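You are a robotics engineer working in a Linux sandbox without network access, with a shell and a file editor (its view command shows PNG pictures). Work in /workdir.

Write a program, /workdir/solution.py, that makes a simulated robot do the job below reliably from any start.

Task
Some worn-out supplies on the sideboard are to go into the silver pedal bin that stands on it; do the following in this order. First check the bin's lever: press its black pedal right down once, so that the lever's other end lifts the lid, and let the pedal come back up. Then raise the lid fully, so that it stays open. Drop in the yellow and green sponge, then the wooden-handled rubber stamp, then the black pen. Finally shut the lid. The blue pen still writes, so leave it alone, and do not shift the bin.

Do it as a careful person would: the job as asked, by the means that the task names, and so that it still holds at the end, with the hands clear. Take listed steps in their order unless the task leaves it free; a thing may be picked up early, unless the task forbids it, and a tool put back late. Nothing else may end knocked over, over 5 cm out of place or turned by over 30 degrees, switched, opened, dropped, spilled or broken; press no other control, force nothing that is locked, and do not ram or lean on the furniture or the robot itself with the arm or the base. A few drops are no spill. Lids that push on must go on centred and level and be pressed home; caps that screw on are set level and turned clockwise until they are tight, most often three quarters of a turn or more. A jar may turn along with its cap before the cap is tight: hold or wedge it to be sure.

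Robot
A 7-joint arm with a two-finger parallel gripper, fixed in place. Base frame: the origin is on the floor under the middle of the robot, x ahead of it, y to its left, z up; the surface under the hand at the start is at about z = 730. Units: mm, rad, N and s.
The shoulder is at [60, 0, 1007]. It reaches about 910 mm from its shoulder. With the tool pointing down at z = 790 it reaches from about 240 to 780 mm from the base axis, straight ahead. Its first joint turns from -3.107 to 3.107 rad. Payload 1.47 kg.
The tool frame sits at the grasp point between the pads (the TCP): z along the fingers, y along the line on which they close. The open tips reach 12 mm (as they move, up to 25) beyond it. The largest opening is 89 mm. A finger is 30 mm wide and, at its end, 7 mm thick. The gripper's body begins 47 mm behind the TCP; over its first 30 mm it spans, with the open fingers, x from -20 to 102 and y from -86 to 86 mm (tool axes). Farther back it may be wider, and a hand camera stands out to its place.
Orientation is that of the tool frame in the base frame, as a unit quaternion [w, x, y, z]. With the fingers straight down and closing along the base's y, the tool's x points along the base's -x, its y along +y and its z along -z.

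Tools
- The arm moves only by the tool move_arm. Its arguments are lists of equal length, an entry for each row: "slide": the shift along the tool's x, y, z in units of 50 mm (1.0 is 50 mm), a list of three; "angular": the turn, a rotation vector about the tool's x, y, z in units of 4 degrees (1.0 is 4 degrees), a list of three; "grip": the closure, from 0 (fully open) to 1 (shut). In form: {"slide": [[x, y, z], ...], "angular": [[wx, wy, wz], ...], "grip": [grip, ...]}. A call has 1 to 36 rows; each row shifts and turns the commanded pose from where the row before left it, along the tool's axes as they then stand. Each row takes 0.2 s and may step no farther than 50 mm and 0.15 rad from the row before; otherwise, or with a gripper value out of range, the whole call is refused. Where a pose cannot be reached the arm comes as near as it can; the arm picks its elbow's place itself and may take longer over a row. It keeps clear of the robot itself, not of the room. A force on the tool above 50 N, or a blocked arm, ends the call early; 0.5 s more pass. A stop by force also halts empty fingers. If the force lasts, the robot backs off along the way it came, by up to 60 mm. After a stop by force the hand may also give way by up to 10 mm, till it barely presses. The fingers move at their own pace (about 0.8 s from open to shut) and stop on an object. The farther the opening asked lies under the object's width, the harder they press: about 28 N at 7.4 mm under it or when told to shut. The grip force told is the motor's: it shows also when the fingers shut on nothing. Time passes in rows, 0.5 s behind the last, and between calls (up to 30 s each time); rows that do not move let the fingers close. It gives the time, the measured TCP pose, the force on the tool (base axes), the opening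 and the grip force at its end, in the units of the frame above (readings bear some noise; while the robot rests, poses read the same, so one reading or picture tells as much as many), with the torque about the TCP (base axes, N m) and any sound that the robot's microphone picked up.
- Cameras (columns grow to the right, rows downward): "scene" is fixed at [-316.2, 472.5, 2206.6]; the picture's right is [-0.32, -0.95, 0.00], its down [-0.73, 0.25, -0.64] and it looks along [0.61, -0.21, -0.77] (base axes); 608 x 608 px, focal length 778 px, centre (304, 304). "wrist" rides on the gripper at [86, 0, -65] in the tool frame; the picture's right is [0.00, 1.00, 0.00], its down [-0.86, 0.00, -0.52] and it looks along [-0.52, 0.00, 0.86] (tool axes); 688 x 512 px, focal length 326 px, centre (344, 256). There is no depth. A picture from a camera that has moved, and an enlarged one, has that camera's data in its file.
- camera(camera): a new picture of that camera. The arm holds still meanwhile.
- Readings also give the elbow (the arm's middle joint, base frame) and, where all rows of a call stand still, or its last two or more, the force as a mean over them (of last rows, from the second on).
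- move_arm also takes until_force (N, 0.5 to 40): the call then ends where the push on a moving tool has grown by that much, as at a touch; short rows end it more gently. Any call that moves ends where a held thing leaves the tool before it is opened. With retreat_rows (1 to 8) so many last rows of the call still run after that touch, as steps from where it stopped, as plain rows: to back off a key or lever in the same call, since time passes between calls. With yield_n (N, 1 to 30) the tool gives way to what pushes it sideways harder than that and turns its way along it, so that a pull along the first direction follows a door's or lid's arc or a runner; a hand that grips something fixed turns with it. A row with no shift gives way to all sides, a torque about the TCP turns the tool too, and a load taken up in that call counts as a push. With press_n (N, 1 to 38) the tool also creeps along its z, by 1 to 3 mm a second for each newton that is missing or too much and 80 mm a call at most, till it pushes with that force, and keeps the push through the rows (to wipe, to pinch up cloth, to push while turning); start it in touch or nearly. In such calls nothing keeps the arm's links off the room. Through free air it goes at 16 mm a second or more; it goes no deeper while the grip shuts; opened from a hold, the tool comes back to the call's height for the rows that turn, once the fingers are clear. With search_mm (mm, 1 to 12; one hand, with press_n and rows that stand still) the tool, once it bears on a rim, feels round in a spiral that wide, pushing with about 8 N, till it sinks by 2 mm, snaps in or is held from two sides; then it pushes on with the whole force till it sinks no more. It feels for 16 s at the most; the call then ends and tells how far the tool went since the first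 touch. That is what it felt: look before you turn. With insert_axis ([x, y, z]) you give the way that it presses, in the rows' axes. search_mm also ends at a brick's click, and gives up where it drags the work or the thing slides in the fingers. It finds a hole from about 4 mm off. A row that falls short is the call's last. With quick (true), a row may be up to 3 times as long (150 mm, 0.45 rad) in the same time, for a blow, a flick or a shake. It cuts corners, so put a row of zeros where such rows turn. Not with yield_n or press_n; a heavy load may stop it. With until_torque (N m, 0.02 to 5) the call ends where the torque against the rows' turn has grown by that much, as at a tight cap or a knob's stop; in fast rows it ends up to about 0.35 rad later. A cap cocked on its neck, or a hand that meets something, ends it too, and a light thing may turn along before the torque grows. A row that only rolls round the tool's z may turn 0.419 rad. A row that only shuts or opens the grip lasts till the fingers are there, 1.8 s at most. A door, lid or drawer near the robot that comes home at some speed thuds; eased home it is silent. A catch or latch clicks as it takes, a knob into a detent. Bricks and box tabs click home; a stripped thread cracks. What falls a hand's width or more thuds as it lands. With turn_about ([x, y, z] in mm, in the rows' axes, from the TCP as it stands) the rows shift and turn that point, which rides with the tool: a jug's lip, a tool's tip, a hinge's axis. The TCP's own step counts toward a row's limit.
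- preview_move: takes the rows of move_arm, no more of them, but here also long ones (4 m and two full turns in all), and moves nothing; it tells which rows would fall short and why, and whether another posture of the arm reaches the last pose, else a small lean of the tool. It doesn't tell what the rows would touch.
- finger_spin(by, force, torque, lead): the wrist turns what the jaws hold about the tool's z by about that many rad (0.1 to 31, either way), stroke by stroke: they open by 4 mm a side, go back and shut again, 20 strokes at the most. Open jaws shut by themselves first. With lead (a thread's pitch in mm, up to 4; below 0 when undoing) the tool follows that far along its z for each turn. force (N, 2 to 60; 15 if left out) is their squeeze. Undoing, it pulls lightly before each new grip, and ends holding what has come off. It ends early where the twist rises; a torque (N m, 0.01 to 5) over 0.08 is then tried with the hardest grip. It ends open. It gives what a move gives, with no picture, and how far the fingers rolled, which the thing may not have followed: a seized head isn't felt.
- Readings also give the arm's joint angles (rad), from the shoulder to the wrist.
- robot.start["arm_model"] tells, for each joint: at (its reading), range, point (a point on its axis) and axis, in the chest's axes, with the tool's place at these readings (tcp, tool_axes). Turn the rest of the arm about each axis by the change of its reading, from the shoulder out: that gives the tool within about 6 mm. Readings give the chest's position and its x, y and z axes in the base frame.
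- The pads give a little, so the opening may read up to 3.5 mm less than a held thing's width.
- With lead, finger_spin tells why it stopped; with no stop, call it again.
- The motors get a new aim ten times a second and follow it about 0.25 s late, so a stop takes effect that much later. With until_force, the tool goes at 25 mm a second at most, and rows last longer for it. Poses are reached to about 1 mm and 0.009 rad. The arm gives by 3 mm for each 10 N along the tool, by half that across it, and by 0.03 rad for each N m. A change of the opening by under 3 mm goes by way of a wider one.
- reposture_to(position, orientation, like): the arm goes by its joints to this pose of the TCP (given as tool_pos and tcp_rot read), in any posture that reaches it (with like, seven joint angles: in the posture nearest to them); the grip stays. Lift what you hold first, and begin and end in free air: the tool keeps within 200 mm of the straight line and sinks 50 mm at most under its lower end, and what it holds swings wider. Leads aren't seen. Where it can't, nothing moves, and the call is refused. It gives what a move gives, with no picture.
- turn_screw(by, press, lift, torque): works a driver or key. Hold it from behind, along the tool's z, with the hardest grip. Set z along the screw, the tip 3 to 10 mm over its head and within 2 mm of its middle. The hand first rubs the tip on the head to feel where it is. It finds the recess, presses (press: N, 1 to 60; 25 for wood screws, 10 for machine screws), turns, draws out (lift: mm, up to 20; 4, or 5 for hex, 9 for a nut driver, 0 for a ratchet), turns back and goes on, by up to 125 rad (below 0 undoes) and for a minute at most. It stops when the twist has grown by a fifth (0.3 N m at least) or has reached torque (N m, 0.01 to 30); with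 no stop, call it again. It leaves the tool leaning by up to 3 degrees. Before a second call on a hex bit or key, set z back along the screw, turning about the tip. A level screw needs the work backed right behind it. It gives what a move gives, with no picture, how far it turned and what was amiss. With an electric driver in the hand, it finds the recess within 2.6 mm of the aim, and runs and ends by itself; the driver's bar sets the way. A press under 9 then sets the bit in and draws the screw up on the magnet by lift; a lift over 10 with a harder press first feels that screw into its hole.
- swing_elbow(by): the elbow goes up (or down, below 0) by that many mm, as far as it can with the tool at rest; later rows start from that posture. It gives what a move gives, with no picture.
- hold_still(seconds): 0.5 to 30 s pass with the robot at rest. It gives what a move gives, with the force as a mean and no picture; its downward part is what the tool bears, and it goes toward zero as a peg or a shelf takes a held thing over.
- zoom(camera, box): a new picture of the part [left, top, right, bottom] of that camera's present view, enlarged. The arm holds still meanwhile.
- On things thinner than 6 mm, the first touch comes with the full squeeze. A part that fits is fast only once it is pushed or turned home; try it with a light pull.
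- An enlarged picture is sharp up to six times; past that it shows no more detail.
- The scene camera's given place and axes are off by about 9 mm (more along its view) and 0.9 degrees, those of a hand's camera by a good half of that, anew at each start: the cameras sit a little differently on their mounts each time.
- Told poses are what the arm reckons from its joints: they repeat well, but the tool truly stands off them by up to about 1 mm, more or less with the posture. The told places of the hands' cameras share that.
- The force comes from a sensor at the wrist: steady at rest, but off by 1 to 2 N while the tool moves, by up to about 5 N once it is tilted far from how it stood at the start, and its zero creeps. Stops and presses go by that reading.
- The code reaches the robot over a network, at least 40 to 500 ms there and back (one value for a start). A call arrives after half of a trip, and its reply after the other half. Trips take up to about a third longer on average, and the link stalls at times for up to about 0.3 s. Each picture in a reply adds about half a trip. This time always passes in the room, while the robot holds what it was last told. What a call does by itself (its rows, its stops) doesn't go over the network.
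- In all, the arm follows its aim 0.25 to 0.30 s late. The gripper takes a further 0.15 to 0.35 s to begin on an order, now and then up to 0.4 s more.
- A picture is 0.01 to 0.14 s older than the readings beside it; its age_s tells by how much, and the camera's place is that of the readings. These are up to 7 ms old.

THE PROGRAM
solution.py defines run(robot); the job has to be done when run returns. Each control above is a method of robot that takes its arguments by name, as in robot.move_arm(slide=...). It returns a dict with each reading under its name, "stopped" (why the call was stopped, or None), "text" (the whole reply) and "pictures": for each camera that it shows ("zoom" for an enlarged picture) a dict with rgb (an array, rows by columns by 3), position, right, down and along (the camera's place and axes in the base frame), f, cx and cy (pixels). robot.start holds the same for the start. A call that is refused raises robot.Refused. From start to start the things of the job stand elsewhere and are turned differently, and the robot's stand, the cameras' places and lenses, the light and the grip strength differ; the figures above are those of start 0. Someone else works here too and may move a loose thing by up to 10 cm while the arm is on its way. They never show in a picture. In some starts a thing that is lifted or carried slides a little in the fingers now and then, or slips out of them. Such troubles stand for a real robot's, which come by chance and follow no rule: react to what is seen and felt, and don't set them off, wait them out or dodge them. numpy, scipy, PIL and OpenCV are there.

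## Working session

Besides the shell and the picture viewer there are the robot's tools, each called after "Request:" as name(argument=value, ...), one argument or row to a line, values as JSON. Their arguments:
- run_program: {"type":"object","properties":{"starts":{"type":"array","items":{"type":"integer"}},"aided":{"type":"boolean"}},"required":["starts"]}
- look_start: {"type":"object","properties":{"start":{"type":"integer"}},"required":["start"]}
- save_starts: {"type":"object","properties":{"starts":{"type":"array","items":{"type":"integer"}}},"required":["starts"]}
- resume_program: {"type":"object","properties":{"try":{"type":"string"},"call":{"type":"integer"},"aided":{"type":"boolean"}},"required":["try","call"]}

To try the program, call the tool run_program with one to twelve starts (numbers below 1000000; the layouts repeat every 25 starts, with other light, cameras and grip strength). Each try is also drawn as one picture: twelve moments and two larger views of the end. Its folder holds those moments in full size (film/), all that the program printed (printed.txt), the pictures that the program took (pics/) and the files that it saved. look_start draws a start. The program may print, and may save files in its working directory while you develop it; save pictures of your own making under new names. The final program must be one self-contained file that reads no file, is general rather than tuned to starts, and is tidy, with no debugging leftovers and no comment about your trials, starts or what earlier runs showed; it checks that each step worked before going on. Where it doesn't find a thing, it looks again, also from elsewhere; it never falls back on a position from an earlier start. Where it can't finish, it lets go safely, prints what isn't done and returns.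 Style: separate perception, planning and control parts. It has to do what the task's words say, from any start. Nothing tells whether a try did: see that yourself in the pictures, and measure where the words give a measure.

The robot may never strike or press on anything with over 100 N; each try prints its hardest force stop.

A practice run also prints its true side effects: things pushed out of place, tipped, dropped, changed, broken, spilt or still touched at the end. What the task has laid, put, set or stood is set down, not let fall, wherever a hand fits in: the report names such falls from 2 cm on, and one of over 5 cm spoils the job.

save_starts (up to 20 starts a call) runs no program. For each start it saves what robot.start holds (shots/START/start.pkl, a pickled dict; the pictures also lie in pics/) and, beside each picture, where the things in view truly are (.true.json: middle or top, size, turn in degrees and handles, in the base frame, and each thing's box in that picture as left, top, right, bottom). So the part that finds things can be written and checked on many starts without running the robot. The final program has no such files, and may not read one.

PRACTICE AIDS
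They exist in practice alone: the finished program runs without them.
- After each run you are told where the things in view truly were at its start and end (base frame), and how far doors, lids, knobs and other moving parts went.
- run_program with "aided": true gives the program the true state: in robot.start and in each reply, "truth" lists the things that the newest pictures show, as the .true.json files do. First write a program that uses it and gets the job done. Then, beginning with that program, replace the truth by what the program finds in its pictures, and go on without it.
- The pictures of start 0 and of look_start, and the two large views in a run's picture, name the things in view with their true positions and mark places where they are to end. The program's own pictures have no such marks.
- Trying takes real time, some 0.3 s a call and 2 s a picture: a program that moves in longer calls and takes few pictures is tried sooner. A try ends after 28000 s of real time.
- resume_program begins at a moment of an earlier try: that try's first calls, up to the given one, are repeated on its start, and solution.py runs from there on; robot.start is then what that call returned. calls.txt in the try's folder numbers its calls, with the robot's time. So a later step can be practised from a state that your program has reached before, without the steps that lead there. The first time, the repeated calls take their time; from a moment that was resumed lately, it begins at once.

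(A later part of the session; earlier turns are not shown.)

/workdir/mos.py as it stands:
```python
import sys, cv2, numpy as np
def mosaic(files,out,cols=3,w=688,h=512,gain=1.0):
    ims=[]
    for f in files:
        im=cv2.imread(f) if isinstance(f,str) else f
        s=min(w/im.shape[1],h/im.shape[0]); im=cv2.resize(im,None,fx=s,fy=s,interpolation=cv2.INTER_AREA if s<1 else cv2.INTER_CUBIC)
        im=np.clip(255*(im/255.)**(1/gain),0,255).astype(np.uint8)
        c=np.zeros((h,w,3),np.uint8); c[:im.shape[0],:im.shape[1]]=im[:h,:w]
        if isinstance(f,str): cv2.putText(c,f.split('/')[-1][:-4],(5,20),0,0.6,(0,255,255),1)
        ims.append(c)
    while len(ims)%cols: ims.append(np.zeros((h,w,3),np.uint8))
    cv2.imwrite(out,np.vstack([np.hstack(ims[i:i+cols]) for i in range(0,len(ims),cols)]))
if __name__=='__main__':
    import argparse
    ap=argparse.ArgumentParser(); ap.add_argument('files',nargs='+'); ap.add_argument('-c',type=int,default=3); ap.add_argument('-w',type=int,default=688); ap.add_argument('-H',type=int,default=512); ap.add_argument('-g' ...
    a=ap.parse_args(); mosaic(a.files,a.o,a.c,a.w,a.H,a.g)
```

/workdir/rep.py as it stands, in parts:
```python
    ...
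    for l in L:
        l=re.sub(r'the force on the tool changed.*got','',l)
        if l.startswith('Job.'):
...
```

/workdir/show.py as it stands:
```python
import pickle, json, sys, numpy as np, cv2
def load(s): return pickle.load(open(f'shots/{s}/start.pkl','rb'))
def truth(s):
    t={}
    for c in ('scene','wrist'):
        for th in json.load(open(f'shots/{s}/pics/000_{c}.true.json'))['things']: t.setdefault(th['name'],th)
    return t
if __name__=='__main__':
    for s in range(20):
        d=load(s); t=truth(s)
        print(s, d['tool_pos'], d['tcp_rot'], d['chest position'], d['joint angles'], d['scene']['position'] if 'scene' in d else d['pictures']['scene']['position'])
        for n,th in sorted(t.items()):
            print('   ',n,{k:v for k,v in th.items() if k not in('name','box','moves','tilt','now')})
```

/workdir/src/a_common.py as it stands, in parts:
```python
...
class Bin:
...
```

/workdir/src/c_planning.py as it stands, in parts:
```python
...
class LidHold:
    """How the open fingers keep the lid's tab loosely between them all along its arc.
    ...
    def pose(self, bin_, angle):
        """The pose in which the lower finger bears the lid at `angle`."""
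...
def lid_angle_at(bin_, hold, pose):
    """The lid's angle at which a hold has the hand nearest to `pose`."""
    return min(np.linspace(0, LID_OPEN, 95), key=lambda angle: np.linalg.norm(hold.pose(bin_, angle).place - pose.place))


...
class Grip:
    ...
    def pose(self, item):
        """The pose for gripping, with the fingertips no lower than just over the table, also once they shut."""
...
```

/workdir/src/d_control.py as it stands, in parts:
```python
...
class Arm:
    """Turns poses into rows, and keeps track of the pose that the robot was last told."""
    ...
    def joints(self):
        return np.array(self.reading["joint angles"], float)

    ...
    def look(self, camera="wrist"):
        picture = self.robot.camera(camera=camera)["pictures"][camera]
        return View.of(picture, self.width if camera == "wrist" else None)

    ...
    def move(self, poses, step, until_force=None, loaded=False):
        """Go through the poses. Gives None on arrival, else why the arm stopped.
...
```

```bash
cd /workdir; f() { sed 's/the force on the tool changed.*got//' $1 | cut -c1-190; }; f runs/010_start1/log.txt | sed -n 19,66p; echo; f runs/010_start4/log.txt | grep -A42 "throw_away.*stamp"; echo; f runs/010_start6/log.txt | grep -A22 "throw_away.*sponge"
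```

```text
Arm.move [0.0s] n=1 step=36.0 {} -> None t=17.7 at [378.9 251.5 884.3] w=0.0 F=[-0.2, -0.4, 0.1] 
Arm.look [0.0s] ()
Eyes.confirm_bin [0.2s] (588.7,250.8,180.2,lid 0.0) mount [-2.801  2.634 -0.842 -0.006 -0.     0.004 -0.01 ]
Arm.move [0.0s] n=1 step=5.0 {'until_force': 8.0} -> None t=22.5 at [428.4 251.9 813.5] w=0.0 F=[-0.7, -0.1, 0.1] 
Arm.move [0.0s] n=1 step=1.5 {'until_force': 4.0} -> stopped in row 11:  t=25.3 at [428.8 251.8 802.3] w=0.0 F=[-0.7, -0.2, 0.3] 
Arm.move [0.0s] n=1 step=2.5 {'until_force': 20.0, 'loaded': True} -> None t=27.4 at [428.8 252.  790.6] w=0.0 F=[-3.9, -3.0, 11.9] 
Arm.move [0.0s] n=1 step=1.5 {'until_force': 5.0, 'loaded': True} -> stopped in row 14:  t=30.8 at [429.1 252.1 773.9] w=0.0 F=[-1.7, -1.0, 3.0] ['heard: click']
Arm.look [0.0s] ('scene',)
Eyes.mouth_looks_shut [0.0s] False
Arm.move [0.0s] n=1 step=1.5 {'loaded': True} -> None t=34.6 at [428.3 252.2 795.8] w=0.0 F=[-4.2, 0.4, 9.6] 
Arm.move [0.0s] n=1 step=0.15 {'loaded': True} -> None t=46.8 at [428.8 252.3 802. ] w=0.0 F=[-4.6, -0.6, 7.7] ['heard: thud']
Arm.move [0.0s] n=2 step=14.0 {} -> None t=49.1 at [382.5 250.7 882.1] w=0.0 F=[-0.7, -0.6, -0.2] 
Arm.look [0.0s] ()
Eyes.confirm_bin [0.2s] (588.8,250.9,180.1,lid 0.0) mount [-2.813  2.582 -0.808 -0.006  0.     0.004 -0.01 ]
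Job.try_pedal [0.9s] ==== () -> None
Arm.set_opening [0.0s] 46.0 t=51.3 at [382.7 250.9 882.1] w=45.9 F=[-0.3, -0.1, 0.0] 
Planner.rank [2.1s] 125 plans best 8.1 LidHold(around=(0, 60), under=(-25, 45), flip=-1)
Arm.can_follow [0.0s] True
Arm.move [0.0s] n=8 step=36.0 {} -> None t=63.6 at [ 378.3  251.2 1117.2] w=45.9 F=[-1.3, -0.3, 0.0] 
Arm.look [0.0s] ()
Eyes.confirm_bin [0.3s] (588.7,250.7,180.3,lid 0.0) mount [-2.858e+00  2.716e+00 -6.180e-01 -6.000e-03 -1.000e-03  4.000e-03
 -1.100e-02]
Arm.move [0.0s] n=1 step=5.0 {'until_force': 8.0} -> None t=67.7 at [ 443.3  249.6 1089.6] w=45.9 F=[-1.4, -0.1, -0.3] 
Arm.move [0.0s] n=20 step=5.0 {'until_force': 8.0} -> stopped in row 18:  t=79.9 at [ 544.2  228.4 1293.8] w=45.9 F=[-2.4, 0.5, -0.7] 
Arm.move [0.0s] n=10 step=5.0 {'until_force': 16.0} -> None t=90.5 at [ 443.4  248.2 1129.3] w=45.9 F=[-1.2, -0.1, -0.8] 
Arm.move [0.0s] n=3 step=1.5 {'until_force': 16.0} -> None t=97.0 at [ 440.4  251.6 1090.7] w=45.9 F=[-1.6, -0.6, 0.1] 
Arm.move [0.0s] n=2 step=5.0 {'until_force': 16.0} -> None t=100.7 at [ 376.3  251.4 1117.7] w=45.9 F=[-1.1, -0.6, -0.4] 
Arm.look [0.0s] ()
Eyes.mouth_looks_shut [0.0s] False
Eyes.lid_angle [0.2s] None
Planner.rank [0.6s] 120 plans best 1.9 None
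Arm.can_follow [0.0s] True
Arm.move [0.0s] n=9 step=36.0 {} -> None t=110.8 at [ 422.1  240.4 1265.1] w=45.9 F=[-0.3, -0.1, 0.1] 
Arm.look [0.0s] ()
Eyes.mouth_looks_shut [0.0s] True
Eyes.lid_angle [0.0s] 0.0
Arm.set_opening [0.0s] 46.0 t=110.8 at [ 422.1  240.4 1265.1] w=45.9 F=[-0.3, -0.1, 0.1] 
Planner.rank [2.1s] 103 plans best 8.6 LidHold(around=(0, 90), under=(-25, 45), flip=1)
Arm.can_follow [0.0s] True
Arm.move [0.0s] n=4 step=36.0 {} -> None t=117.4 at [ 376.2  251.  1117.8] w=45.9 F=[-1.5, -0.6, -0.3] 
Arm.look [0.0s] ()
Eyes.confirm_bin [0.3s] (588.6,250.7,180.1,lid 0.0) mount [-2.846e+00  2.755e+00 -8.030e-01 -5.000e-03 -1.000e-03  5.000e-03
 -1.000e-02]
Arm.move [0.0s] n=1 step=5.0 {'until_force': 8.0} -> None t=121.5 at [ 440.4  251.9 1091.6] w=45.9 F=[-1.4, -0.3, -0.3] 
Arm.move [0.0s] n=20 step=5.0 {'until_force': 8.0} -> None t=143.6 at [ 731.3  227.9 1341.1] w=45.9 F=[-2.0, 0.4, -0.5] 
Arm.move [0.0s] n=2 step=5.0 {'until_force': 8.0} -> None t=147.7 at [ 674.4  174.9 1344.6] w=45.9 F=[-2.2, 0.6, -0.2] 
Arm.look [0.0s] ()
Eyes.mouth_looks_shut [0.0s] False

Job.throw_away [1.6s] ==== ('rubber stamp',) -> None
Arm.set_opening [0.0s] 88.7 t=165.4 at [ 710.5   38.7 1187.1] w=88.8 F=[-0.1, -0.5, 1.0] 
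Planner.rank [1.0s] 33 plans best 18.6 Grip(yaw=135, lean_y=-24, lean_x=5, along=0)
Arm.can_follow [0.0s] True
Arm.move [0.0s] n=6 step=36.0 {} -> None t=174.3 at [707.  277.5 839.6] w=88.8 F=[-0.4, -0.5, 1.0] 
Arm.look [0.0s] ()
Eyes.find_item [0.2s] black pen: black pen(999.7,389.8,317,w10.0,m0.91)
Job.pick_up [1.4s] ==== ('black pen',) -> False
Arm.set_opening [0.0s] 88.7 t=174.3 at [707.  277.5 839.6] w=88.8 F=[-0.4, -0.5, 1.0] 
Arm.look [0.0s] ()
Eyes.find_item [0.2s] black pen: black pen(752.5,271.4,226,w10.0,m0.84)
Job.search [0.2s] ==== ('black pen',) -> True
Arm.set_opening [0.0s] 88.7 t=174.3 at [707.  277.5 839.6] w=88.8 F=[-0.4, -0.5, 1.0] 
Planner.rank [1.1s] 62 plans best 14.3 Grip(yaw=-30, lean_y=24, lean_x=-5, along=-25)
Arm.can_follow [0.0s] True
Arm.move [0.0s] n=5 step=36.0 {} -> None t=182.4 at [722.1 286.3 840.2] w=88.8 F=[0.0, -0.9, 0.9] 
Arm.look [0.0s] ()
Eyes.find_item [0.1s] black pen: black pen(749.2,267.1,225,w10.0,m0.72)
Planner.rank [0.1s] 2 plans best 3.2 Grip(yaw=-30, lean_y=24, lean_x=-5, along=-25)
Arm.can_follow [0.0s] True
Arm.set_opening [0.0s] 55.3 t=185.1 at [722.  286.4 839.4] w=55.9 F=[-0.2, -0.9, 0.9] 
Arm.move [0.0s] n=2 step=5.0 {'until_force': 4.0} -> None t=188.9 at [749.5 283.5 773.1] w=55.9 F=[-0.2, -0.9, 0.8] 
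Arm.move [0.0s] n=1 step=1.5 {'until_force': 4.0} -> stopped in row 15:  t=192.6 at [756.7 284.  758.1] w=55.9 F=[-0.6, -0.9, 2.2] 
Arm.move [0.0s] n=1 step=1.5 {} -> None t=193.9 at [755.2 284.  761.2] w=55.9 F=[0.0, -0.9, 1.0] 
Arm.look [0.0s] ()
Eyes.still_there [0.0s] True
Arm.set_opening [0.0s] 0.0 t=195.8 at [755.8 284.7 762.5] w=9.7 F=[0.9, 0.0, 3.4] 
Arm.move [0.0s] n=1 step=14.0 {} -> None t=197.9 at [718.3 281.9 839.6] w=9.7 F=[0.0, -0.3, 0.6] 
Job.pick_up [1.5s] ==== ('black pen',) -> True
Planner.rank [0.7s] 41 plans best 14.5 
Arm.can_follow [0.0s] True
Arm.move [0.0s] n=2 step=24.0 {} -> stopped in row 6: the held thing left the tool; the commanded pose is now the measured one t=200.5 at [670.8 277.5 927. ] w=0.0 F=[0.2, 0.8, 4.7] ['heard:
Job.drop_in [0.7s] ==== ('black pen',) -> False
Arm.set_opening [0.0s] 88.7 t=202.4 at [670.2 274.7 922.6] w=88.8 F=[-0.1, -0.8, 0.9] 
Arm.look [0.0s] ()
Eyes.find_item [0.1s] black pen: black pen(689.9,281.2,120,w10.0,m0.87)
Job.search [0.1s] ==== ('black pen',) -> True
Arm.set_opening [0.0s] 88.7 t=202.4 at [670.2 274.7 922.6] w=88.8 F=[-0.1, -0.8, 0.9] 
Planner.rank [1.2s] 84 plans best 1.8 Grip(yaw=180, lean_y=-12, lean_x=0, along=0)
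Arm.can_follow [0.0s] True
Arm.move [0.0s] n=3 step=36.0 {} -> None t=208.0 at [677.4 297.2 837.3] w=88.8 F=[0.4, 0.1, 0.7] 
Arm.look [0.0s] ()
Eyes.find_item [0.1s] black pen: black pen(690.1,280.5,120,w10.0,m0.89)

Job.throw_away [2.2s] ==== ('sponge',) -> None
Arm.set_opening [0.0s] 88.7 t=142.2 at [ 656.7 -165.  1154.8] w=88.8 F=[0.0, -0.1, -0.1] 
Planner.rank [0.6s] 48 plans best 3.8 Grip(yaw=150, lean_y=12, lean_x=15, along=0)
Arm.can_follow [0.0s] True
Arm.move [0.0s] n=3 step=36.0 {} -> None t=147.8 at [ 503.3 -347.9  875.4] w=88.8 F=[0.2, -0.2, -0.2] 
Arm.look [0.0s] ()
Eyes.find_item [0.1s] rubber stamp: rubber stamp(521.9,-322.9,406,w30.0,m0.80)
Eyes.find_item [0.1s] black pen: None
Job.pick_up [0.9s] ==== ('rubber stamp',) -> False
Arm.set_opening [0.0s] 88.7 t=147.8 at [ 503.3 -347.9  875.4] w=88.8 F=[0.2, -0.2, -0.2] 
Arm.look [0.0s] ()
Eyes.find_item [0.1s] rubber stamp: rubber stamp(522.0,-322.9,406,w30.0,m0.82)
Eyes.find_item [0.1s] black pen: None
Job.search [0.2s] ==== ('rubber stamp',) -> True
Arm.set_opening [0.0s] 88.7 t=147.8 at [ 503.3 -347.9  875.4] w=88.8 F=[0.2, -0.2, -0.2] 
Planner.rank [0.8s] 73 plans best 3.1 Grip(yaw=120, lean_y=12, lean_x=15, along=0)
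Arm.can_follow [0.0s] True
Arm.move [0.0s] n=1 step=36.0 {} -> None t=151.8 at [ 498.3 -340.7  875.3] w=88.8 F=[0.3, -0.4, 0.4] 
Arm.look [0.0s] ()
Eyes.find_item [0.1s] rubber stamp: rubber stamp(522.2,-322.7,225,w30.0,m0.87)
Eyes.find_item [0.1s] black pen: None
Planner.rank [0.1s] 2 plans best 1.1 Grip(yaw=120, lean_y=12, lean_x=15, along=0)
Arm.can_follow [0.0s] True
```

```bash
cd /workdir; ls runs/010_start4/pics | grep png | tr '\n' ' '; grep -c . runs/010_start4/calls.txt; grep camera runs/010_start4/calls.txt | tr '\n' ';'; cat t3.py; cat data.py
```

```text
000_scene.png 000_wrist.png 001_wrist.png 002_wrist.png 007_wrist.png 012_wrist.png 019_scene.png 026_wrist.png 031_wrist.png 040_wrist.png 046_wrist.png 052_wrist.png 059_wrist.png 069_wrist.png 075_wrist.png 081_wrist.png 091_wrist.png 092_wrist.png 096_wrist.png 103_wrist.png 110_wrist.png 113_wrist.png 120_wrist.png 126_wrist.png 135_wrist.png 145_wrist.png 148_wrist.png 121
1 0.1 s camera;2 0.4 s camera;6 9.4 s camera;10 15.7 s camera;15 29.0 s camera;20 47.0 s camera;24 54.8 s camera;30 85.0 s camera;34 94.4 s camera;39 102.2 s camera;44 114.8 s camera;52 133.0 s camera;57 141.5 s camera;62 152.1 s camera;70 174.5 s camera;71 174.9 s camera;74 182.6 s camera;80 194.1 s camera;86 202.6 s camera;89 208.1 s camera;95 218.7 s camera;100 229.8 s camera;108 249.3 s camera;116 284.7 s camera;119 288.1 s camera;from t1 import *
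for r in (sys.argv[1:] or RUNS):
    s=int(r.split('start')[1]); d=load(s); w=View.of(d['pictures']['wrist'],d['width']); E=Eyes(w); b=E.confirm_bin(w,E.search_bin(w)); I={n:E.find_item(w,b,n) for n in RESTS}; gone=set(); o=[r]
    for d in views(r):
        tag=d['tag']; T=d['truth']; t=tb(T['pedal bin']); lid=T['pedal bin lid']['now']; b=replace(b,lid=np.radians(lid) if lid>80 else 0)
        if d['camera']=='scene': o.append('dark %s'%np.round(mouth_darkness(View.of(d['picture']),b,E.white.mean()) or 0,2)); continue
        v=View.of(d['picture'],d['reading']['width'])
        if tag in('look','pedal','pedal_after') or tag=='lid_before' and lid<5:
            nb=E.confirm_bin(v,b,tag!='lid_before'); o.append('%s%s%s'%(tag[:3],err(nb,t),np.round(bin_match(v.remounted(E.mount),nb or b),1))); b=nb or b
        if tag.startswith('lid') or tag=='look':
            a=E.lid_angle(v,b); o.append('L%d:%s'%(lid,None if a is None else round(np.degrees(a),1)))
        k,_,n=tag.partition(' ')
        if k=='grip':
            I[n]=E.find_item(v,b,n,I[n]); o.append('\n   '+n[-5:]+ierr(I[n],T[{PEN:'pen'}.get(n,n)]))
        if k=='at': o.append('there=%s'%E.still_there(v,I[n]))
        if k=='over': o.append('open=%s'%E.mouth_is_open(v,b))
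        if k=='dropped': gone.add(n)
        for g in gone:
            f=E.find_item(v,b,g)
            if f: o.append('FALSE %s in %s %.0f %.0f %.2f'%(g,tag,f.x,f.y,f.match))
    print(' '.join(o),flush=True)
import pickle,glob,numpy as np,os,json
from scipy.spatial.transform import Rotation
from show import load,truth
RUNS=['007_start3']+[f'008_start{s}' for s in (4,6,1,23,7,8,9,10)]
def views(run): return [pickle.load(open(f,'rb')) for f in sorted(glob.glob(f'runs/{run}/v*.pkl'))]
SHOTS=sorted(int(s) for s in os.listdir('shots'))
```

```bash
cd /workdir; python3 mos.py runs/010_start4/pics/091_wrist.png runs/010_start4/pics/092_wrist.png runs/010_start4/pics/096_wrist.png runs/010_start4/pics/110_wrist.png -c 2; cat runs/010_start4/pics/091_wrist.json; grep -n "mount" runs/010_start4/log.txt | tail -1
```

```text
{"position": [601.1, 283.4, 864.0], "right": [0.042, 0.9958, -0.081], "down": [0.5731, 0.0424, 0.8184], "along": [0.8185, -0.0808, -0.5689], "f": 326.0, "cx": 344.0, "cy": 256.0, "age_s": 0.096}41:Eyes.confirm_bin [0.3s] (734.9,40.7,134.8,lid 0.0) mount [-1.621e+00 -2.810e-01  7.943e+00 -0.000e+00 -2.000e-03 -2.000e-03
```

View /workdir/my/m.png

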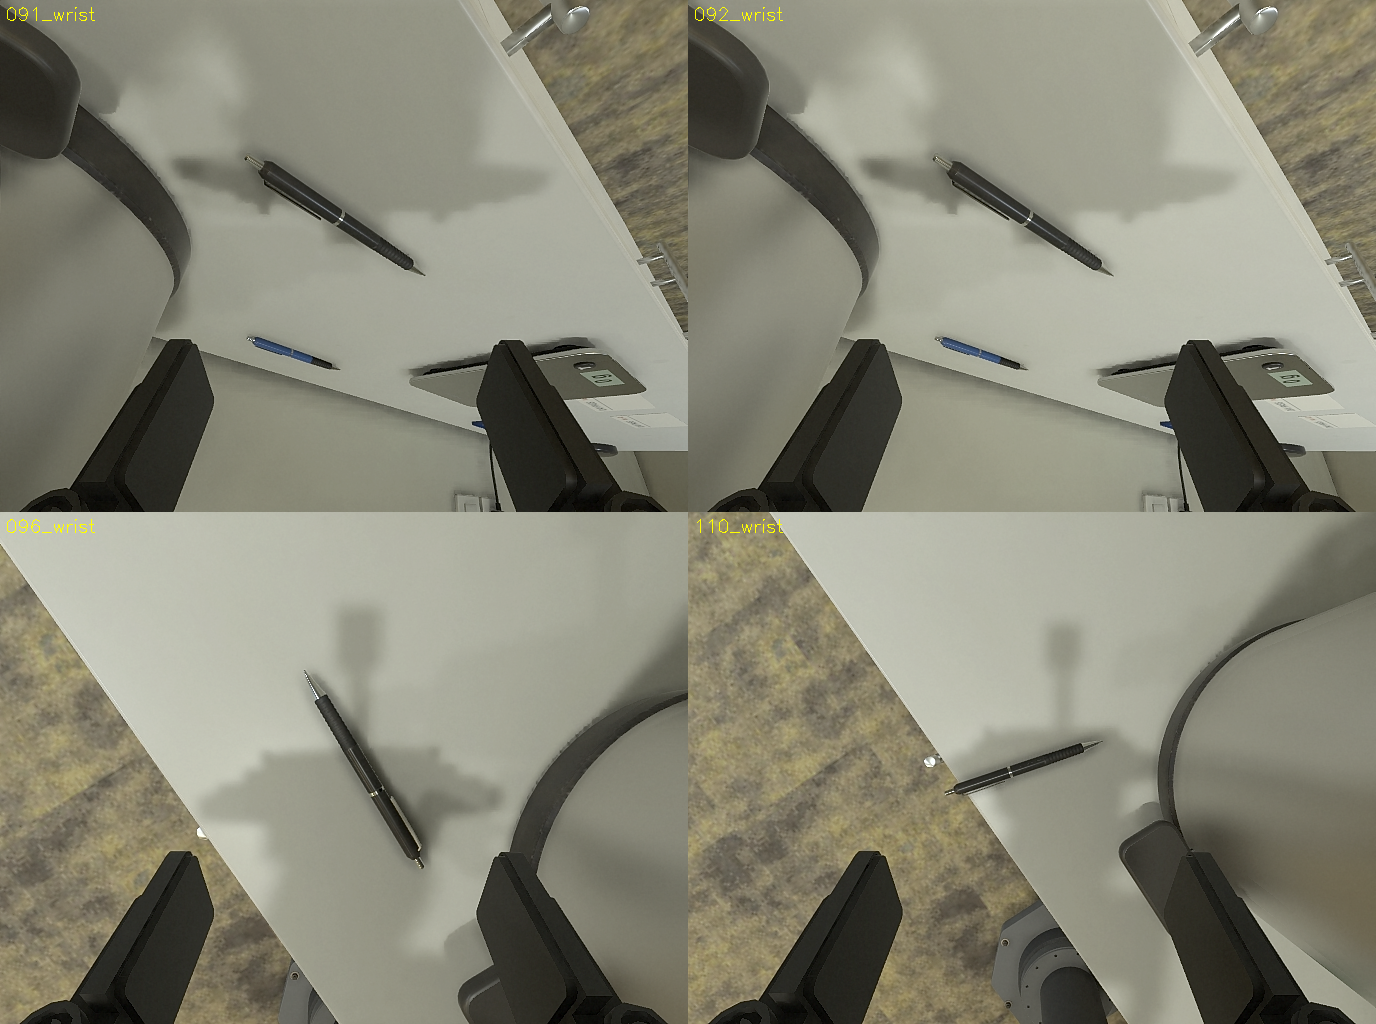

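```bash
cd /workdir; grep -h "LidHold" runs/010_*/log.txt runs/009*/log.txt| cut -c1-120; grep -n "" runs/010_start17/calls.txt | sed -n 20,34p;  grep -n "" runs/010_start1/calls.txt | sed -n 20,32p; ls runs/010_start1/film runs/010_start17/film; ls runs/010_start1/pics | head -40 | tr '\n' ' '
```

```text
Planner.rank [2.1s] 125 plans best 8.1 LidHold(around=(0, 60), under=(-25, 45), flip=-1)
Planner.rank [2.1s] 103 plans best 8.6 LidHold(around=(0, 90), under=(-25, 45), flip=1)
Planner.rank [1.4s] 113 plans best 9.9 LidHold(around=(0, 90), under=(-25, 35), flip=1)
Planner.rank [2.1s] 59 plans best 8.2 LidHold(around=(0, 90), under=(-25, 45), flip=1)
Planner.rank [1.7s] 91 plans best 8.5 LidHold(around=(0, 105), under=(-25, 45), flip=1)
Planner.rank [1.8s] 99 plans best 11.5 LidHold(around=(0, 90), under=(-25, 35), flip=1)
Planner.rank [2.1s] 83 plans best 8.6 LidHold(around=(0, 105), under=(-25, 45), flip=1)
Planner.rank [1.3s] 94 plans best 10.0 LidHold(around=(0, 90), under=(-25, 35), flip=1)
Planner.rank [2.1s] 51 plans best 7.5 LidHold(around=(0, 60), under=(-25, 45), flip=1)
Planner.rank [1.3s] 74 plans best 11.1 LidHold(around=(0, 90), under=(-25, 35), flip=1)
Planner.rank [2.1s] 59 plans best 8.2 LidHold(around=(0, 90), under=(-25, 45), flip=1)
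Planner.rank [1.7s] 82 plans best 11.0 LidHold(around=(0, 90), under=(-25, 35), flip=1)
Planner.rank [2.2s] 134 plans best 7.2 LidHold(around=(0, 30), under=(-25, 45), flip=1)
Planner.rank [1.3s] 130 plans best 9.8 LidHold(around=(0, 90), under=(-25, 35), flip=1)
Planner.rank [2.1s] 133 plans best 7.2 LidHold(around=(0, 30), under=(-25, 45), flip=1)
Planner.rank [1.5s] 129 plans best 9.9 LidHold(around=(0, 90), under=(-25, 35), flip=1)
20:20 46.2 s camera
21:21 48.2 s move_arm
22:22 51.0 s preview_move
23:23 54.0 s move_arm
24:24 54.1 s camera
25:25 57.9 s move_arm
26:26 65.7 s move_arm
27:27 69.4 s move_arm
28:28 77.2 s move_arm
29:29 78.8 s move_arm
30:30 85.3 s move_arm
31:31 88.9 s move_arm
32:32 89.0 s camera
33:33 90.2 s preview_move
34:34 92.4 s move_arm
20:20 49.3 s camera
21:21 51.3 s move_arm
22:22 54.2 s preview_move
23:23 62.1 s move_arm
24:24 63.6 s move_arm
25:25 63.8 s camera
26:26 67.7 s move_arm
27:27 75.6 s move_arm
28:28 79.9 s move_arm
29:29 87.8 s move_arm
30:30 90.5 s move_arm
31:31 97.0 s move_arm
32:32 100.7 s move_arm
runs/010_start1/film:
00_0s.png
01_18s.png
02_31s.png
03_54s.png
04_76s.png
05_110s.png
06_129s.png
07_157s.png
08_188s.png
09_227s.png
10_271s.png
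11_317s.png

runs/010_start17/film:
00_0s.png
01_16s.png
02_28s.png
03_54s.png
04_85s.png
05_109s.png
06_130s.png
07_156s.png
08_182s.png
09_216s.png
10_253s.png
11_295s.png
000_scene.json 000_scene.png 000_wrist.json 000_wrist.png 001_wrist.json 001_wrist.png 002_wrist.json 002_wrist.png 008_wrist.json 008_wrist.png 013_wrist.json 013_wrist.png 020_scene.json 020_scene.png 027_wrist.json 027_wrist.png 034_wrist.json 034_wrist.png 046_wrist.json 046_wrist.png 051_wrist.json 051_wrist.png 055_wrist.json 055_wrist.png 064_wrist.json 064_wrist.png 069_wrist.json 069_wrist.png 074_wrist.json 074_wrist.png 081_wrist.json 081_wrist.png 090_wrist.json 090_wrist.png 096_wrist.json 096_wrist.png 102_wrist.json 102_wrist.png 111_wrist.json 111_wrist.png 
```

```bash
cd /workdir; grep -h "confirm_bin" runs/010_start17/log.txt | cut -c1-80; cd src; cat a_common.py b_perception.py c_planning.py d_control.py > ../solution.py; cat >> ../solution.py <<'EOF'
def run(robot):
    arm=Arm(robot); arm.opening=46.0
    b=Bin(BX,BY,np.radians(BYAW)); hold=LidHold((0,90),(-25,45),1)
    a0=lid_angle_at(b,hold,arm.pose); print(np.degrees(a0))
    for a in np.radians(np.arange(np.degrees(a0)+2,70,2)):
        r=arm.move([hold.pose(b,a)],5.0,until_force=8.0)
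        print(round(np.degrees(a)), bool(r), arm.reading['contact_force'], arm.reading['wrist_torque'], arm.joints.round(2), arm.reading['time_s'])
        if r or abs(np.degrees(a)-50)<1.1: arm.look(); robot.zoom(camera='scene',box=[150,150,450,450])
EOF

```

```text
Eyes.confirm_bin [0.1s] (664.9,-170.0,135.0,lid 0.0) mount [-1.582e+00  3.901e+0
Eyes.confirm_bin [0.2s] (665.0,-171.5,135.0,lid 0.0) mount [-1.646e+00  4.352e+0
Eyes.confirm_bin [0.3s] (665.3,-171.9,135.1,lid 0.0) mount [-1.672e+00  4.486e+0
Eyes.confirm_bin [0.3s] (665.1,-171.6,134.9,lid 0.0) mount [-1.535e+00  4.354e+0
Eyes.confirm_bin [0.4s] (664.9,-171.6,134.7,lid 0.0) mount [-1.525e+00  4.339e+0
```

```bash
cd /workdir; sed -i 's/Bin(BX,BY,np.radians(BYAW))/Bin(665.1,-171.6,np.radians(134.9))/' solution.py; tail -9 solution.py | head -4
```

```text
def run(robot):
    arm=Arm(robot); arm.opening=46.0
    b=Bin(665.1,-171.6,np.radians(134.9)); hold=LidHold((0,90),(-25,45),1)
```

Request:
resume_program(
  try="010_start17",
  call=26,
)

```text
start 17: the program ran to its end; ended at 86 s after 20 calls; force stops 0; side effects: pedal bin lid is still touched; picture: runs/011_start17/film.png
truly, at the start (base frame, mm): pedal middle [559.0, -64.0, 769.0], turned to -0.0 degrees (shut 0.0, open 6.0); pedal bin lid middle [664.0, -169.0, 1093.0], turned to -0.0 degrees (shut 0.0, open 94.0); sponge middle [424.0, -226.0, 746.0]; pedal bin middle [665.0, -170.0, 902.0], turned -135.0 degrees; rubber stamp middle [523.0, -325.0, 769.0], turned 45.0 degrees; pen middle [683.0, 59.0, 735.0], turned 45.0 degrees
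truly, at the end (base frame, mm): pedal middle [559.0, -64.0, 769.0], turned to -0.0 degrees (shut 0.0, open 6.0); pedal bin lid middle [730.0, -235.0, 1202.0], turned to 68.6 degrees (shut 0.0, open 94.0); sponge middle [424.0, -226.0, 746.0]; pedal bin middle [665.0, -170.0, 902.0], turned -135.0 degrees; rubber stamp middle [523.0, -325.0, 769.0], turned 45.0 degrees; pen middle [683.0, 59.0, 735.0], turned 45.0 degrees
truly, parts that move: pedal turns from 0 (shut) to 6 (open) degrees: -0 at the start, -0 to 6.4 on the way, -0 at the end; pedal bin lid turns from 0 (shut) to 94 (open) degrees: -0 at the start, -0 to 68.6 on the way, 68.6 at the end; right sideboard door turns from 0 (shut) to 108 (open) degrees: 0 at the start, 0 to 0 on the way, 0 at the end
32.0
34 False [-0.9, -0.3, -0.9] [0.0, -0.07, 0.1] [ 0.63 -0.57 -0.73  2.14 -0.74  0.4  -0.8 ] 66.8
36 False [-1.5, -0.7, -0.7] [0.03, 0.0, 0.15] [ 0.69 -0.58 -0.78  2.11 -0.7   0.41 -0.85] 67.8
38 False [-0.6, 0.1, -0.8] [0.04, -0.05, 0.1] [ 0.74 -0.59 -0.83  2.09 -0.66  0.39 -0.89] 68.8
40 False [-0.9, -1.0, -1.2] [0.03, -0.07, 0.15] [ 0.79 -0.6  -0.87  2.06 -0.62  0.4  -0.92] 69.8
42 False [-3.0, 0.4, 1.1] [0.06, 0.01, 0.16] [ 0.84 -0.62 -0.92  2.04 -0.59  0.39 -0.95] 70.9
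44 False [-4.3, 1.0, 2.2] [0.08, 0.03, 0.11] [ 0.89 -0.63 -0.96  2.   -0.56  0.4  -0.98] 71.9
46 False [-3.8, 1.0, 2.4] [0.09, 0.03, 0.14] [ 0.95 -0.65 -1.    1.97 -0.52  0.4  -1.  ] 72.9
48 False [-0.9, -0.7, -1.0] [0.05, -0.09, 0.14] [ 0.99 -0.66 -1.04  1.95 -0.5   0.39 -1.01] 74.7
50 False [-1.4, -0.7, -0.3] [0.03, -0.05, 0.14] [ 1.04 -0.67 -1.08  1.92 -0.48  0.39 -1.03] 76.5
52 False [-0.8, 0.1, -0.7] [0.02, -0.07, 0.09] [ 1.08 -0.69 -1.11  1.9  -0.45  0.38 -1.03] 77.8
54 False [-0.4, -0.5, -0.8] [0.05, -0.04, 0.14] [ 1.12 -0.71 -1.14  1.87 -0.43  0.38 -1.04] 78.9
56 False [-0.9, -0.8, -0.7] [0.02, -0.05, 0.14] [ 1.16 -0.72 -1.17  1.84 -0.41  0.37 -1.04] 79.9
58 False [-1.1, -0.7, -1.0] [0.02, -0.08, 0.13] [ 1.2  -0.73 -1.2   1.81 -0.39  0.37 -1.04] 80.9
60 False [-1.0, -0.7, -0.7] [0.05, -0.11, 0.18] [ 1.24 -0.74 -1.23  1.78 -0.38  0.36 -1.04] 81.9
62 False [-0.7, -1.0, -1.0] [0.04, -0.14, 0.16] [ 1.28 -0.76 -1.25  1.76 -0.36  0.35 -1.03] 83.0
64 False [-1.1, -1.1, -0.7] [0.04, -0.12, 0.19] [ 1.31 -0.76 -1.28  1.73 -0.34  0.34 -1.02] 84.0
66 False [-1.1, -1.3, -0.2] [0.03, -0.08, 0.2] [ 1.35 -0.77 -1.3   1.71 -0.33  0.32 -1.01] 85.0
68 False [-0.7, -1.3, -0.7] [0.04, -0.09, 0.21] [ 1.38 -0.78 -1.33  1.68 -0.31  0.31 -1.  ] 86.2
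```

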